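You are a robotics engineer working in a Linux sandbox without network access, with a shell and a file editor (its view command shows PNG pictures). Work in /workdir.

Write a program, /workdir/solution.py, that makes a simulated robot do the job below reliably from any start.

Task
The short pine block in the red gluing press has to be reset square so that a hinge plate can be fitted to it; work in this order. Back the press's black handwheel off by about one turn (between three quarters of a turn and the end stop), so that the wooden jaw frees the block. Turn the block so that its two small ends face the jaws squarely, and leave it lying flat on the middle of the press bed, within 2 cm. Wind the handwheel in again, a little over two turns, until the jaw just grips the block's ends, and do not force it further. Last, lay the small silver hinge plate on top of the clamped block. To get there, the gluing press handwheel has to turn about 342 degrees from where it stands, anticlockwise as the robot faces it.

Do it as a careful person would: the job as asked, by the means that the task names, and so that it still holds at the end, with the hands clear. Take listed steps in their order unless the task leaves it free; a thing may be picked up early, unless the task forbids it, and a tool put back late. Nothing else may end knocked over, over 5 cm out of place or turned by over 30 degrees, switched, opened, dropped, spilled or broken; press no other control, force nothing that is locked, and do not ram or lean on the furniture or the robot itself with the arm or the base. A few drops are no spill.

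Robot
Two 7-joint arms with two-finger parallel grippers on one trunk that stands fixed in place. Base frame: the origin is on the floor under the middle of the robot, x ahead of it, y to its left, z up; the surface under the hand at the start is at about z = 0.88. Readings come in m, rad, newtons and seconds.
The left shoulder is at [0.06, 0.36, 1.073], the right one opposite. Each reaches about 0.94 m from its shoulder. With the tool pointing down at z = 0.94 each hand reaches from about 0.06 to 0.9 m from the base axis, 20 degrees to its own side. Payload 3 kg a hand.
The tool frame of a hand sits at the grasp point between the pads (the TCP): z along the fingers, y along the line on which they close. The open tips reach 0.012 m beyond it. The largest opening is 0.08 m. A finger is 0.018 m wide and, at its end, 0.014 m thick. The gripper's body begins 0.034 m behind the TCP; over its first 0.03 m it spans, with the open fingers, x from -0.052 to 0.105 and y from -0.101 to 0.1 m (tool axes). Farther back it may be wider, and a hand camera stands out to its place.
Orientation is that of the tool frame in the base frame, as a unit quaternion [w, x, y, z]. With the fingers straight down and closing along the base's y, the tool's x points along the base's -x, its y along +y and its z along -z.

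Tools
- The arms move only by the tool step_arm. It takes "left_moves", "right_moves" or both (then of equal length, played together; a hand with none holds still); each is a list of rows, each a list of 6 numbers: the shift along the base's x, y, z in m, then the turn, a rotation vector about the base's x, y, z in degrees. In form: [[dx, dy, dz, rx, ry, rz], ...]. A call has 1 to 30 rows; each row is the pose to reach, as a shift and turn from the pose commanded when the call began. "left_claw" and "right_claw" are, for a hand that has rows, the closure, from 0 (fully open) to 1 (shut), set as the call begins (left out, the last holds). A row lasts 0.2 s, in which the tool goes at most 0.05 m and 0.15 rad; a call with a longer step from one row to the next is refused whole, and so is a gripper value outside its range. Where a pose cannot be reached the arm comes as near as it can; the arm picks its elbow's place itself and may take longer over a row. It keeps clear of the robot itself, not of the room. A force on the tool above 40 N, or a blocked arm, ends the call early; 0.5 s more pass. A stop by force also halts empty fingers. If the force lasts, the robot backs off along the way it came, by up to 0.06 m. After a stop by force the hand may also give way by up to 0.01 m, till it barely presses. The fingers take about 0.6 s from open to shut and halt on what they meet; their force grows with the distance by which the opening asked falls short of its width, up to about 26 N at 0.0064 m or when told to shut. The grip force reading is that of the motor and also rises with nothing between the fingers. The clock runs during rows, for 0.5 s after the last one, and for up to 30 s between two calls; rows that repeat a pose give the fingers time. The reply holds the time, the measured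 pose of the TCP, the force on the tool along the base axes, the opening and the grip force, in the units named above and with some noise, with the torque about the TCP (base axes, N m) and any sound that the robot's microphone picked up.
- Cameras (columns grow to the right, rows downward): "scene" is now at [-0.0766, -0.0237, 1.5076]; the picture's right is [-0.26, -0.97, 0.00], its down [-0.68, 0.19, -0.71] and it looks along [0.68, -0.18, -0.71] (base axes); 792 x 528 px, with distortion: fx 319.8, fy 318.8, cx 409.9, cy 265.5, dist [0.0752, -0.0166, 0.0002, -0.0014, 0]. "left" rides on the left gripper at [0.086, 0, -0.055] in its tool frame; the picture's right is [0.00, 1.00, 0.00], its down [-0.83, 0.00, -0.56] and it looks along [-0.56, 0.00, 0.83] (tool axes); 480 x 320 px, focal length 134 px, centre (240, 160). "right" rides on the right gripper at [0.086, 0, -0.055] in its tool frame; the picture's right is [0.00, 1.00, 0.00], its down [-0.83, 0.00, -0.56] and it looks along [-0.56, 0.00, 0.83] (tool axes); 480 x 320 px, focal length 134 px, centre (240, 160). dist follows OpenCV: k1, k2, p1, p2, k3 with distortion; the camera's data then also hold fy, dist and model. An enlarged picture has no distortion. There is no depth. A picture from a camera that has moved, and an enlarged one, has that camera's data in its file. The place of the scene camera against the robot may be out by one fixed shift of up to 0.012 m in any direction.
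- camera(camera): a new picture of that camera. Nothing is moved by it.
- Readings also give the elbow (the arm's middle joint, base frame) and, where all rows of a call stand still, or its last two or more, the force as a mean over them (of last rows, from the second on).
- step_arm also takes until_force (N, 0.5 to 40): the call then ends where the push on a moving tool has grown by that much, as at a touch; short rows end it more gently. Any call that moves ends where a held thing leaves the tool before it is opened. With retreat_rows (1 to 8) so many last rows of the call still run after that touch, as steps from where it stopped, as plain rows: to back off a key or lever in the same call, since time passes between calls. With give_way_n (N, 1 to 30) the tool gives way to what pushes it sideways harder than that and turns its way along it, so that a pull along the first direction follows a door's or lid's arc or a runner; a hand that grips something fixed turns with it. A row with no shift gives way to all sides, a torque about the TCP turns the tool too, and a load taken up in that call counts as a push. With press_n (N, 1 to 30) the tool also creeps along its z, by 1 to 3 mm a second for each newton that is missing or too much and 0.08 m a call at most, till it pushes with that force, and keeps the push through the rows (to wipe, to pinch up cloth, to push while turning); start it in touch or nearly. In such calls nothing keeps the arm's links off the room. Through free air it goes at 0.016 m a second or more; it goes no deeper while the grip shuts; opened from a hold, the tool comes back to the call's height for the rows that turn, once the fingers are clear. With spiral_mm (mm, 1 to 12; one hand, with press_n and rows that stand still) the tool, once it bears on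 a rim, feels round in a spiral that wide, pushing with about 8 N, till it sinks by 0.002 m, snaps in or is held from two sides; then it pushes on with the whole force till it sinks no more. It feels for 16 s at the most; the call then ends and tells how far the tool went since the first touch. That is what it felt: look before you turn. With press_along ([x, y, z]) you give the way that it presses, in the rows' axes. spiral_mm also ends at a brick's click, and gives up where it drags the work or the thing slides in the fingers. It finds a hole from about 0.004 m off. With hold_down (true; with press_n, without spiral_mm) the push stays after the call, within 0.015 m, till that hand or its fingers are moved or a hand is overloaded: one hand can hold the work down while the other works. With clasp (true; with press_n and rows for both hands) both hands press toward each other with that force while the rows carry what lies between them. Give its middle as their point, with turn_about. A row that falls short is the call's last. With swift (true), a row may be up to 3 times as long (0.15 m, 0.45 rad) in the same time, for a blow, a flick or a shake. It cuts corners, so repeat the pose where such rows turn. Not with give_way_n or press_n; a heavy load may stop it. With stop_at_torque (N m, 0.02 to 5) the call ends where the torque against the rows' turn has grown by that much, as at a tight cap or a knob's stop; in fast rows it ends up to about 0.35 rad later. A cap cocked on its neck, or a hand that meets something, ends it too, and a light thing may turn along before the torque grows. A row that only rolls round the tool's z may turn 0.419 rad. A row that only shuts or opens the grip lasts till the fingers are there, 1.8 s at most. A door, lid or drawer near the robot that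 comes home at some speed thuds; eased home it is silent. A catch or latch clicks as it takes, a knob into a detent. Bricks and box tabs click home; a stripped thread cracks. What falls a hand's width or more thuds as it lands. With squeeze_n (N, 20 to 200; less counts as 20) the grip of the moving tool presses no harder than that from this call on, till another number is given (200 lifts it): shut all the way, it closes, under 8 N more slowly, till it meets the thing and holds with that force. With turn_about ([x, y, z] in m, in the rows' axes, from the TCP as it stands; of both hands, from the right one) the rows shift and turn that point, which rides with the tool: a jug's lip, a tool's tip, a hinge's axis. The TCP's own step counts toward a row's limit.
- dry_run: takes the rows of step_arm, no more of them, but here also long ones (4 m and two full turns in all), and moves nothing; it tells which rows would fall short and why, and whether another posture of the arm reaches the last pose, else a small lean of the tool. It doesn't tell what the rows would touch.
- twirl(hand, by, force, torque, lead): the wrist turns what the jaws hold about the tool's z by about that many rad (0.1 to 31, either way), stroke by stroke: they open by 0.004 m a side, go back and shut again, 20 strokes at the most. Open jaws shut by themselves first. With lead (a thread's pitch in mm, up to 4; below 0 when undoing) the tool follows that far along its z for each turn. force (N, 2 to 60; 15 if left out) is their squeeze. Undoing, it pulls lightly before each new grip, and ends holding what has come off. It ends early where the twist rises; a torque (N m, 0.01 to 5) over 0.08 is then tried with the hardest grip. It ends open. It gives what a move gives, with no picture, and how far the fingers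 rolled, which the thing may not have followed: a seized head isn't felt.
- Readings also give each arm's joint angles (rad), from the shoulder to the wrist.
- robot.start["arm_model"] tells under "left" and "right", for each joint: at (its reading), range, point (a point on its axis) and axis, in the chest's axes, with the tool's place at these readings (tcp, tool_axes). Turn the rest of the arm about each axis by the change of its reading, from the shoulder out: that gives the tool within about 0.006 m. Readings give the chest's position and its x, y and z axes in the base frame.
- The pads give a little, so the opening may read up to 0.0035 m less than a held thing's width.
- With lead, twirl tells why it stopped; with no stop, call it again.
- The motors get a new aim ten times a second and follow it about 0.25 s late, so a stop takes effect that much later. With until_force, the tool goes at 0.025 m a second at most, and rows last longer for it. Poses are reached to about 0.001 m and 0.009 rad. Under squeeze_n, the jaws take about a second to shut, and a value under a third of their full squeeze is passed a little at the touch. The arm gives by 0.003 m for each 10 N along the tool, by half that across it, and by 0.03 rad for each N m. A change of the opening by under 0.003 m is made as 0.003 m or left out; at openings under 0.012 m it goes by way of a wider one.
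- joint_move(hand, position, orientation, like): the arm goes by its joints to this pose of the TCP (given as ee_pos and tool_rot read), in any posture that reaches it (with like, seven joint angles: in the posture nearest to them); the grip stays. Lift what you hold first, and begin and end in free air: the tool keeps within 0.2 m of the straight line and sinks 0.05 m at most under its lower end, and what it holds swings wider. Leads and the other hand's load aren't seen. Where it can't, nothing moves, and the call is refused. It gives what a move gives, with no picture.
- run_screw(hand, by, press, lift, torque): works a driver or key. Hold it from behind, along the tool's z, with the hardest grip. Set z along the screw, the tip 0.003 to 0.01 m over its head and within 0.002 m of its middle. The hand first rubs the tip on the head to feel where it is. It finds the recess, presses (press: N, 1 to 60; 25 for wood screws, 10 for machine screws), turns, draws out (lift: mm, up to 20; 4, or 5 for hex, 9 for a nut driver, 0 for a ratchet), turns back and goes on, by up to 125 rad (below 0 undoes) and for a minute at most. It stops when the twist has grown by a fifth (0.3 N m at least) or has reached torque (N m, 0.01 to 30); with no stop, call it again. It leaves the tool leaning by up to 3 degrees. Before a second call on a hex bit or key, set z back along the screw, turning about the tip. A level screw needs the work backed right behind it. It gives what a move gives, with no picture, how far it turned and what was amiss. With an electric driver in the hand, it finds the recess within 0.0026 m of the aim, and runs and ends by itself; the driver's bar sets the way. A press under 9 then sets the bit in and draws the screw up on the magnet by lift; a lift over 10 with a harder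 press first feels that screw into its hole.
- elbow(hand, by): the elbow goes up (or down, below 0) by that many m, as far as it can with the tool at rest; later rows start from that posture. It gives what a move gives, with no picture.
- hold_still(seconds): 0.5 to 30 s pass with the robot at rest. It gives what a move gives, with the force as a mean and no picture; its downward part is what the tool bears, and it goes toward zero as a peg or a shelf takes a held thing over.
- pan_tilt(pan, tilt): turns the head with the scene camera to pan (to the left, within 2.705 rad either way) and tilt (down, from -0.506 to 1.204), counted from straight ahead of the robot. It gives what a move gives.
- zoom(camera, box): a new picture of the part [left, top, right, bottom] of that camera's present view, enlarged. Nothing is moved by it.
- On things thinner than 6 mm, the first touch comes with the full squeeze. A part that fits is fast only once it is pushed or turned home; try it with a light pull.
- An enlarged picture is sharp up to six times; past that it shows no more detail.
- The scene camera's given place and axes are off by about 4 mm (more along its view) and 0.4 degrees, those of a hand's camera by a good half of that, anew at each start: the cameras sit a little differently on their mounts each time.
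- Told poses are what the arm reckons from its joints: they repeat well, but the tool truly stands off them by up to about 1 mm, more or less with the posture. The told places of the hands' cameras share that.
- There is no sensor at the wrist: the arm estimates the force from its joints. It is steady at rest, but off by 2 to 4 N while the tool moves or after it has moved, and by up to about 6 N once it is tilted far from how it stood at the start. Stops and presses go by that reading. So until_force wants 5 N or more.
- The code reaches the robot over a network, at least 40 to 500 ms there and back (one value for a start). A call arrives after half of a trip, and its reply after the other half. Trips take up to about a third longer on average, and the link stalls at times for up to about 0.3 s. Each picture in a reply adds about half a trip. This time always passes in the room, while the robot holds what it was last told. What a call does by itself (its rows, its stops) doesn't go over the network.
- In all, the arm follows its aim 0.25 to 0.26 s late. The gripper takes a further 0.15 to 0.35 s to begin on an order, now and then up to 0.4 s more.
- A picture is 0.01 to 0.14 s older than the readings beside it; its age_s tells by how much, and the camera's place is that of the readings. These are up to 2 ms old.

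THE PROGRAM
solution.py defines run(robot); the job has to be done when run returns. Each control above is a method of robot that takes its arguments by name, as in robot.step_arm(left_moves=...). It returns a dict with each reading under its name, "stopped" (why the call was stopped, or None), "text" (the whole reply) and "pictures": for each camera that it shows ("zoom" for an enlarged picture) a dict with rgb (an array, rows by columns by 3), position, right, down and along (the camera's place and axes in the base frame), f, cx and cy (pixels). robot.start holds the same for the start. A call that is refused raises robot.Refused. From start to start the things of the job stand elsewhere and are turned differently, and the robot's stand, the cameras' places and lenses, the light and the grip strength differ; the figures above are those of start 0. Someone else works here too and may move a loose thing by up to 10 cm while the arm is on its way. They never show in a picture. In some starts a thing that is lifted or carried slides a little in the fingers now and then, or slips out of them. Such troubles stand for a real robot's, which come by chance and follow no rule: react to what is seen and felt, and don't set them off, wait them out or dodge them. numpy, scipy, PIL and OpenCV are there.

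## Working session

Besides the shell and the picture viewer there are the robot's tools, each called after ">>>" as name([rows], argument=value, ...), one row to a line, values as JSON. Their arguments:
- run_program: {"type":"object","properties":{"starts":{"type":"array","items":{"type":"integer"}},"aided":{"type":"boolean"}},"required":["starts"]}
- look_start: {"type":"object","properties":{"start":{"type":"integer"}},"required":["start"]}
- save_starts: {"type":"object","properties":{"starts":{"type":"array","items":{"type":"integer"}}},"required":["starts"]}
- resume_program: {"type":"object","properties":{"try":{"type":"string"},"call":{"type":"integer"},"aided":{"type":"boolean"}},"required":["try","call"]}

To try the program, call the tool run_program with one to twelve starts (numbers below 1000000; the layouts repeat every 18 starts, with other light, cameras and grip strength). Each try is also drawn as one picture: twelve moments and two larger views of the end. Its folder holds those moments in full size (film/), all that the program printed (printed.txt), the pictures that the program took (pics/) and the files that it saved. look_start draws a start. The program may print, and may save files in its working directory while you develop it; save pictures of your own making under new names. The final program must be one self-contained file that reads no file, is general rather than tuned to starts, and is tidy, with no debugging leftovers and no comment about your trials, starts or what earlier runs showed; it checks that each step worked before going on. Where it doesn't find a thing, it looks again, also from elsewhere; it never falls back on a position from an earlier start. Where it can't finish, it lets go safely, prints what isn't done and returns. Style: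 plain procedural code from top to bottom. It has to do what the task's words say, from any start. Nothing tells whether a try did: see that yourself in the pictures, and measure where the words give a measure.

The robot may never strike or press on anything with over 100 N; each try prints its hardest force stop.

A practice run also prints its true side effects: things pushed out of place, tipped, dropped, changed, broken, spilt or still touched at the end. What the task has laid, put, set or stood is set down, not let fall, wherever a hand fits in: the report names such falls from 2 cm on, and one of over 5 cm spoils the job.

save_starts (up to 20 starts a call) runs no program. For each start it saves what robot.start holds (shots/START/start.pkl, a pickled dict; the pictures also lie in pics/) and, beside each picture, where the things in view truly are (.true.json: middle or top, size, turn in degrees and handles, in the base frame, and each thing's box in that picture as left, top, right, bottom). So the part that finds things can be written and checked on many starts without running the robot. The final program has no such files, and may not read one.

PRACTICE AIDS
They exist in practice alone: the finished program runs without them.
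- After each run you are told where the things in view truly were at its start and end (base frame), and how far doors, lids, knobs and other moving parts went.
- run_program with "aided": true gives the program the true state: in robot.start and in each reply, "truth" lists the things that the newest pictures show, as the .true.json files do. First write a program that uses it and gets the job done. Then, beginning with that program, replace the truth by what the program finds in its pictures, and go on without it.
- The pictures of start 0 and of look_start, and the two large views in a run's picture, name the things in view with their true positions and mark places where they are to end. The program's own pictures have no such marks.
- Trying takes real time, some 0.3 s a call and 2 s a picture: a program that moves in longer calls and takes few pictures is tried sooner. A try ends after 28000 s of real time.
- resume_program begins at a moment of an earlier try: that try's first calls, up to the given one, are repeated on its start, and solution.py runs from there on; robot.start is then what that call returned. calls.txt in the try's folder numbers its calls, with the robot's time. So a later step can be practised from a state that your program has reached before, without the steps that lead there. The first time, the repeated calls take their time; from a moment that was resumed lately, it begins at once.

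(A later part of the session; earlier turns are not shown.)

View /workdir/runs/031_start62/film.png

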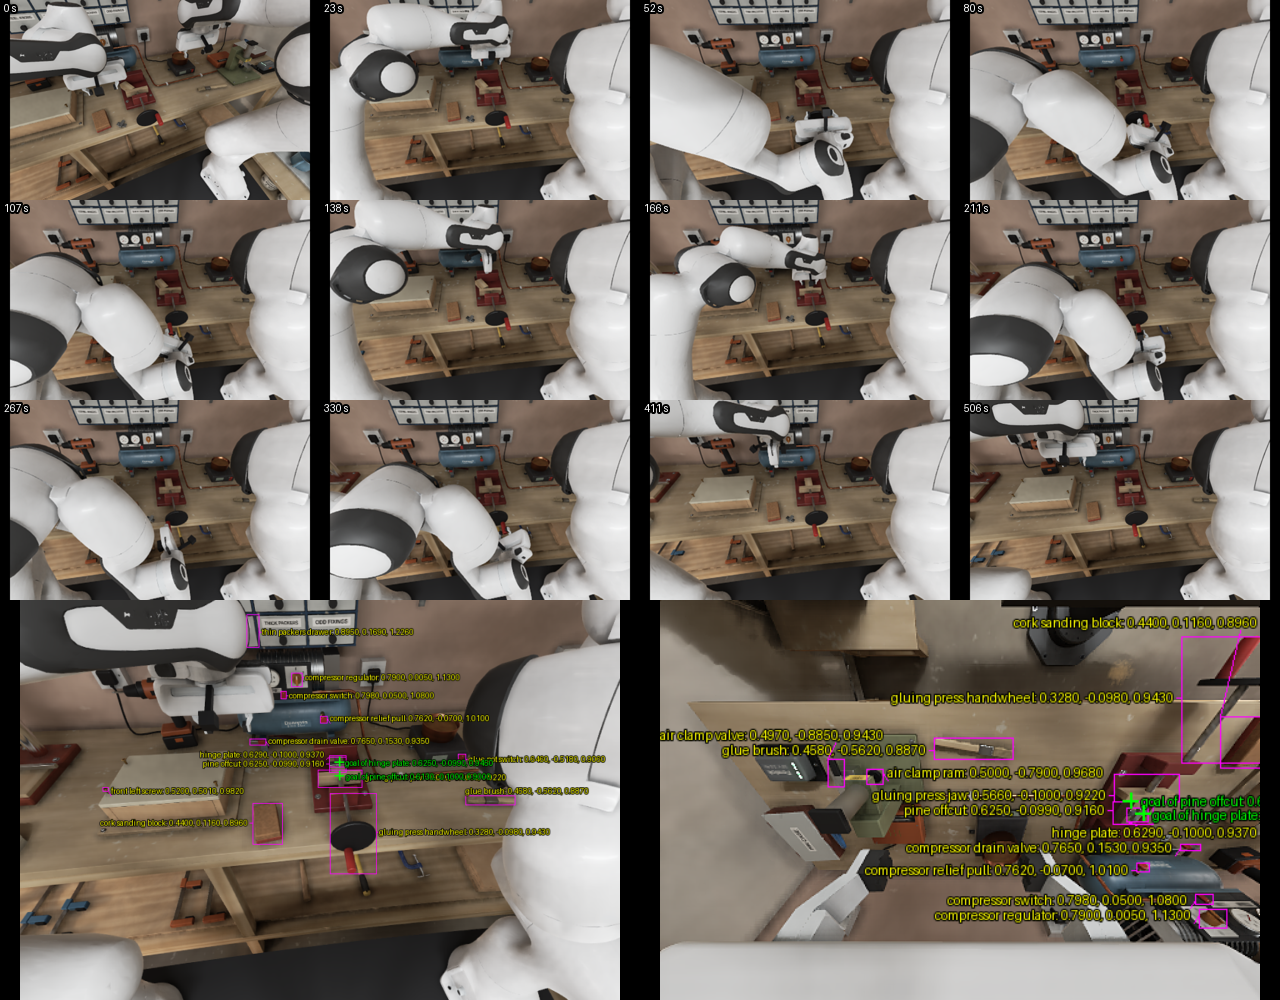

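```bash
cd /workdir && ls runs/031_start62 && sed -n 1,6p runs/031_start62/calls.txt | cut -c1-250 && echo ... && tail -50 runs/031_start62/calls.txt | cut -c1-220
```

```text
calls.txt
film
film.png
pics
printed.txt
solution.py
1 3.2 s joint_move
2 6.0 s step_arm
3 7.5 s pan_tilt
4 7.8 s zoom
5 12.6 s step_arm
6 12.8 s zoom
...
186 391.1 s step_arm
187 393.0 s step_arm
188 394.4 s step_arm
189 395.9 s step_arm
190 398.9 s joint_move
191 403.7 s step_arm
192 404.0 s zoom
193 406.5 s step_arm
194 406.8 s zoom
195 410.7 s step_arm
196 410.9 s zoom
197 417.5 s step_arm
198 419.1 s step_arm
199 420.4 s step_arm
200 420.7 s zoom
201 422.8 s step_arm
202 423.1 s zoom
203 424.9 s step_arm
204 428.6 s step_arm
205 428.9 s zoom
206 438.1 s step_arm
207 439.6 s step_arm
208 440.9 s step_arm
209 441.1 s zoom
210 443.4 s step_arm
211 443.6 s zoom
212 446.8 s step_arm
213 448.7 s step_arm
214 450.5 s step_arm
215 454.2 s step_arm
216 456.3 s step_arm
217 458.4 s step_arm
218 461.4 s step_arm
219 461.7 s zoom
220 468.5 s step_arm
221 470.5 s step_arm
222 471.9 s step_arm
223 472.2 s zoom
224 474.4 s step_arm
225 474.6 s zoom
226 477.8 s step_arm
227 480.1 s step_arm
228 481.9 s step_arm
229 487.1 s step_arm
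230 488.9 s step_arm
231 491.2 s step_arm
232 493.4 s step_arm
233 498.1 s step_arm
234 498.4 s zoom
235 505.7 s step_arm
```

```bash
cd /workdir && python3 - <<'E'
import glob
for d in sorted(glob.glob('runs/031_start*')):
    L=[l.split() for l in open(d+'/calls.txt') if l.strip()]
    s=''.join({'step_arm':'s','zoom':'Z','joint_move':'|','pan_tilt':'p'}.get(l[-1],'?') for l in L)
    parts=s.split('|')
    print(d[-2:], [p if 'Z' in p and len(p)<75 else len(p) for p in parts[2:]])
E
ls runs/031_start62/pics | tr '\n' ' '
```

```text
55 ['ssZssssZsssssssssssssssssssssssss', 'sZsZsssZsZssssssssZsZs', 114, 'sZsZsZsssZsZssssssssZs']
56 ['ssZssssZsssssssssssssssssssssssss', 'sZsZsssZsZssssssssZsZs', 101, 'sZsZsZsssZsZssssssssZs']
57 ['ssZssssZsssssssssssssssssssssssss', 'sZsZsssZsZssssssssZsZs', 123, 'sZsZsZsssZsZssssssssZs']
60 ['ssZssssZsssssssssssssssssssssssss', 'sZsZsssZsZssssssssZsZs', 108, 'sZsZsZsZsZsZs', 0, 'sZsZsZssZsZsssZsZssssssssZs']
61 ['ssZssssZsssssssssssssssssssssssss', 'sZsZsssZsZssssssssZsZs', 103, 'sZsZsZsssZsZssssssssZs']
62 ['ssZssssZsssssssssssssssssssssssss', 'sZsZsssZsZsssssssssZsZs', 112, 'sZsZsZsssZsZssZsssZsZsssssssZsssZsZssssssssZs']
64 ['ssZssssZsssssssssssssssssssssssss', 'sZsZsssZsZssssssssZsZs', 112, 'sZsZsZsssZssZsssZsZssssssssZs']
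65 ['ssZssssZsssssssssssssssssssssssss', 'sZsZsssZsZssssssssZsZs', 114, 'sZsZsZsssZsZsssssssssZs']
67 ['ssZssssZsssssssssssssssssssssssss', 'sZsZsssZsZssssssssZsZs', 118, 'sZsZsZsssZsZssssssssZs']
69 ['ssZssssZsssssssssssssssssssssssss', 'sZsZsssZsZssssssssZsZs', 95, 'sZsZsZsssZsZssssssssZs']
70 ['ssZssssZsssssssssssssssssssssssss', 'sZsZsssZsZssssssssZsZs', 98, 'sZsZsZsssZsZssZsssZsZssssssssZs']
71 ['ssZssssZsssssssssssssssssssssssss', 'sZsZsssZsZssssssssZsZs', 112, 'sZsZsZsssZsZssZsssZsZssssssssZs']
000_left.json 000_left.png 000_right.json 000_right.png 000_scene.json 000_scene.png 005_zoom.json 005_zoom.png 008_zoom.json 008_zoom.png 011_zoom.json 011_zoom.png 014_zoom.json 014_zoom.png 018_zoom.json 018_zoom.png 021_zoom.json 021_zoom.png 023_zoom.json 023_zoom.png 030_zoom.json 030_zoom.png 036_zoom.json 036_zoom.png 075_zoom.json 075_zoom.png 077_zoom.json 077_zoom.png 082_zoom.json 082_zoom.png 084_zoom.json 084_zoom.png 096_zoom.json 096_zoom.png 099_zoom.json 099_zoom.png 105_zoom.json 105_zoom.png 111_zoom.json 111_zoom.png 230_zoom.json 230_zoom.png 232_zoom.json 232_zoom.png 235_zoom.json 235_zoom.png 239_zoom.json 239_zoom.png 241_zoom.json 241_zoom.png 244_zoom.json 244_zoom.png 249_zoom.json 249_zoom.png 251_zoom.json 251_zoom.png 260_zoom.json 260_zoom.png 264_zoom.json 264_zoom.png 266_zoom.json 266_zoom.png 276_zoom.json 276_zoom.png 
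```

```bash
cd /workdir && python3 - <<'E'
import glob
from PIL import Image, ImageDraw
rows=[]
def lastz(n,k):
    return sorted(glob.glob(f'runs/031_start{n}/pics/*_zoom.png'))[-k:]
sets=[('62',lastz(62,10)[:5]),('62',lastz(62,5)),('64',lastz(64,6)[:5]),('70',lastz(70,7)[:5]),('71',lastz(71,7)[:5])]
W,H=300,200
im=Image.new('RGB',(5*W,len(sets)*H))
for r,(n,fs) in enumerate(sets):
    for c,f in enumerate(fs):
        t=Image.open(f).convert('RGB').resize((W,H)); ImageDraw.Draw(t).text((3,3),n+' '+f.split('/')[-1][:3],fill=(255,255,0)); im.paste(t,(c*W,r*H))
im.save('/tmp/re31.png')
fs=[sorted(glob.glob(d+'/pics/*_zoom.png'))[-1] for d in sorted(glob.glob('runs/031_start*'))]
W,H=390,260
im=Image.new('RGB',(4*W,3*H))
for i,f in enumerate(fs):
    t=Image.open(f).convert('RGB'); w,h=t.size
    t=t.crop((w*0.25,h*0.3,w*0.75,h*0.8)).resize((W,H)); ImageDraw.Draw(t).text((3,3),f.split('/')[1][-2:],fill=(255,255,0)); im.paste(t,((i%4)*W,(i//4)*H))
im.save('/tmp/end31.png')
E
```

```text
(no output)
```

View /tmp/re31.png

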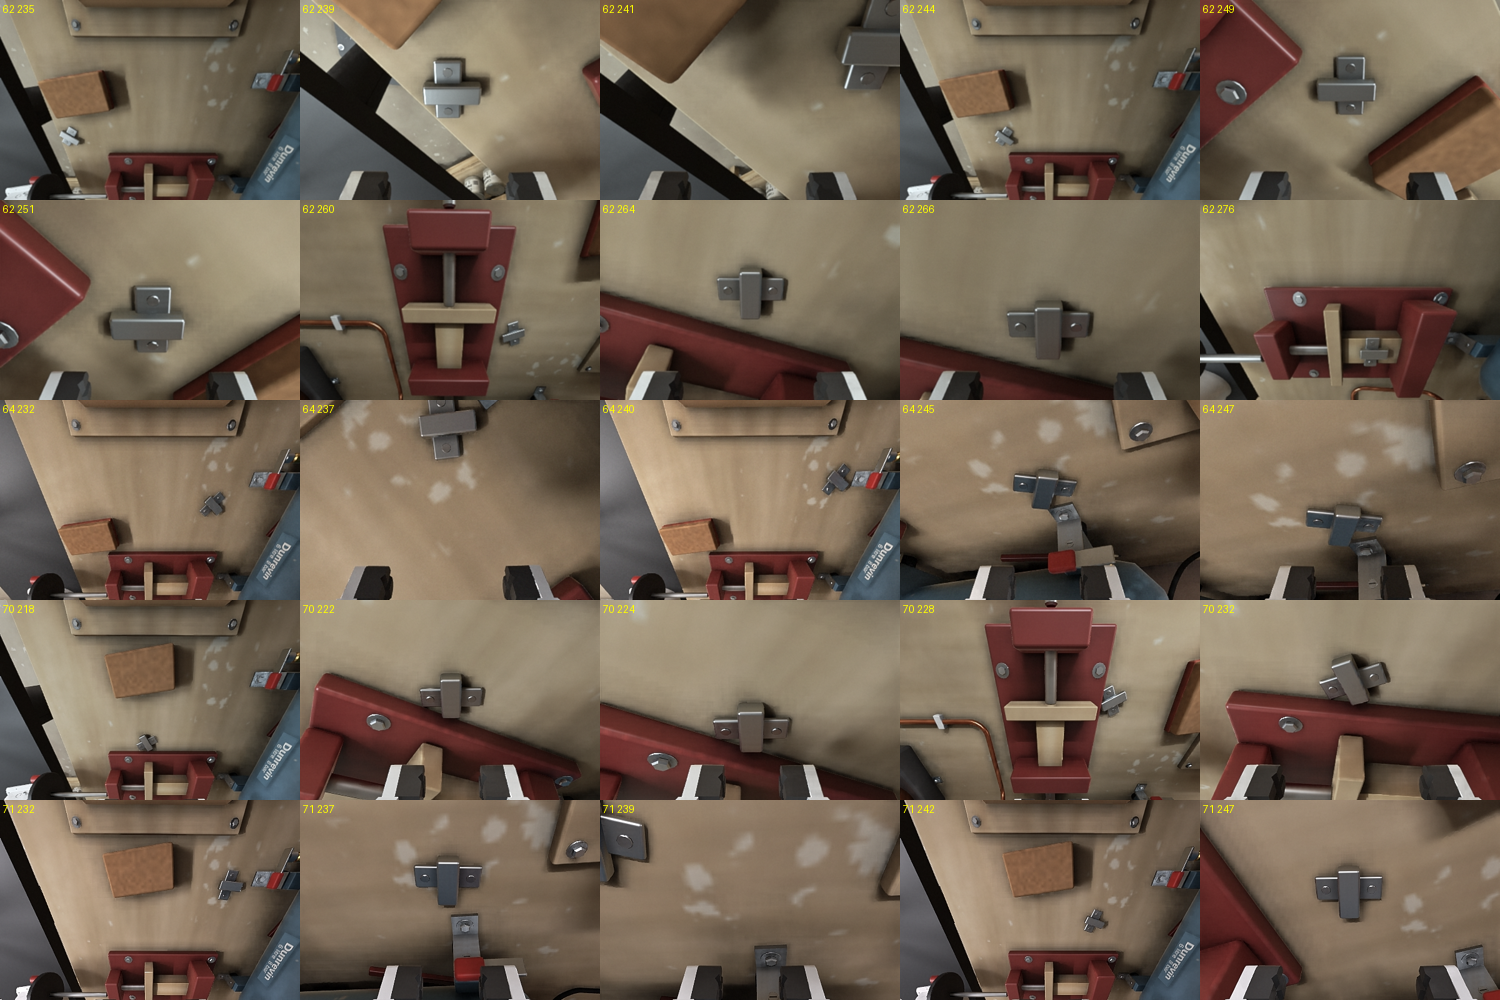

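View /tmp/end31.png

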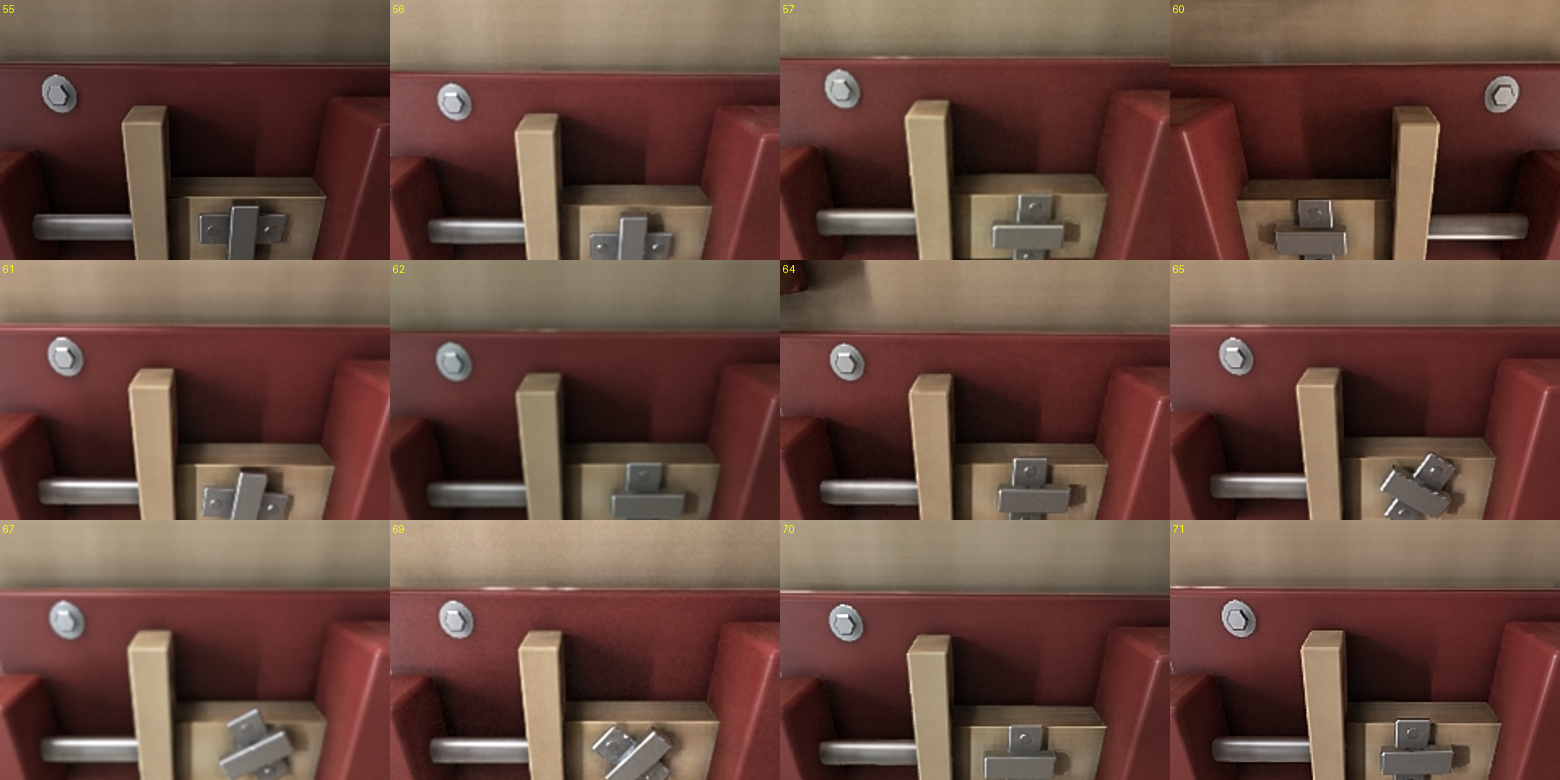

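```bash
cd /workdir && md5sum solution.py runs/031_start55/solution.py runs/031_start71/solution.py && cat runs/031_start*/printed.txt | sort | uniq -c && grep -nE '^(import|from) ' solution.py && grep -cE 'open\(|imread|np\.load|pickle|DEV|truth' solution.py; ls runs | cut -c1-3 | uniq -c | tr '\n' ';'; echo
```

```text
8494119058bf52c0cd15b71e5d39872a  solution.py
8494119058bf52c0cd15b71e5d39872a  runs/031_start55/solution.py
8494119058bf52c0cd15b71e5d39872a  runs/031_start71/solution.py
     12 Done: the block is clamped square, with the hinge plate on it.
10:import itertools
12:import cv2
13:import numpy as np
14:from numpy.linalg import norm
15:from scipy.optimize import least_squares
16:from scipy.spatial.transform import Rotation
0
      1 002;      1 003;      1 004;      2 005;      2 006;      1 007;      1 008;      1 009;      1 010;     12 011;      1 012;      1 013;      2 014;      6 015;      1 016;      1 017;      6 018;      2 019;      9 020;      2 021;      2 022;      1 023;      9 024;      1 025;      1 026;      6 027;      1 028;      1 029;      5 030;     12 031;
```

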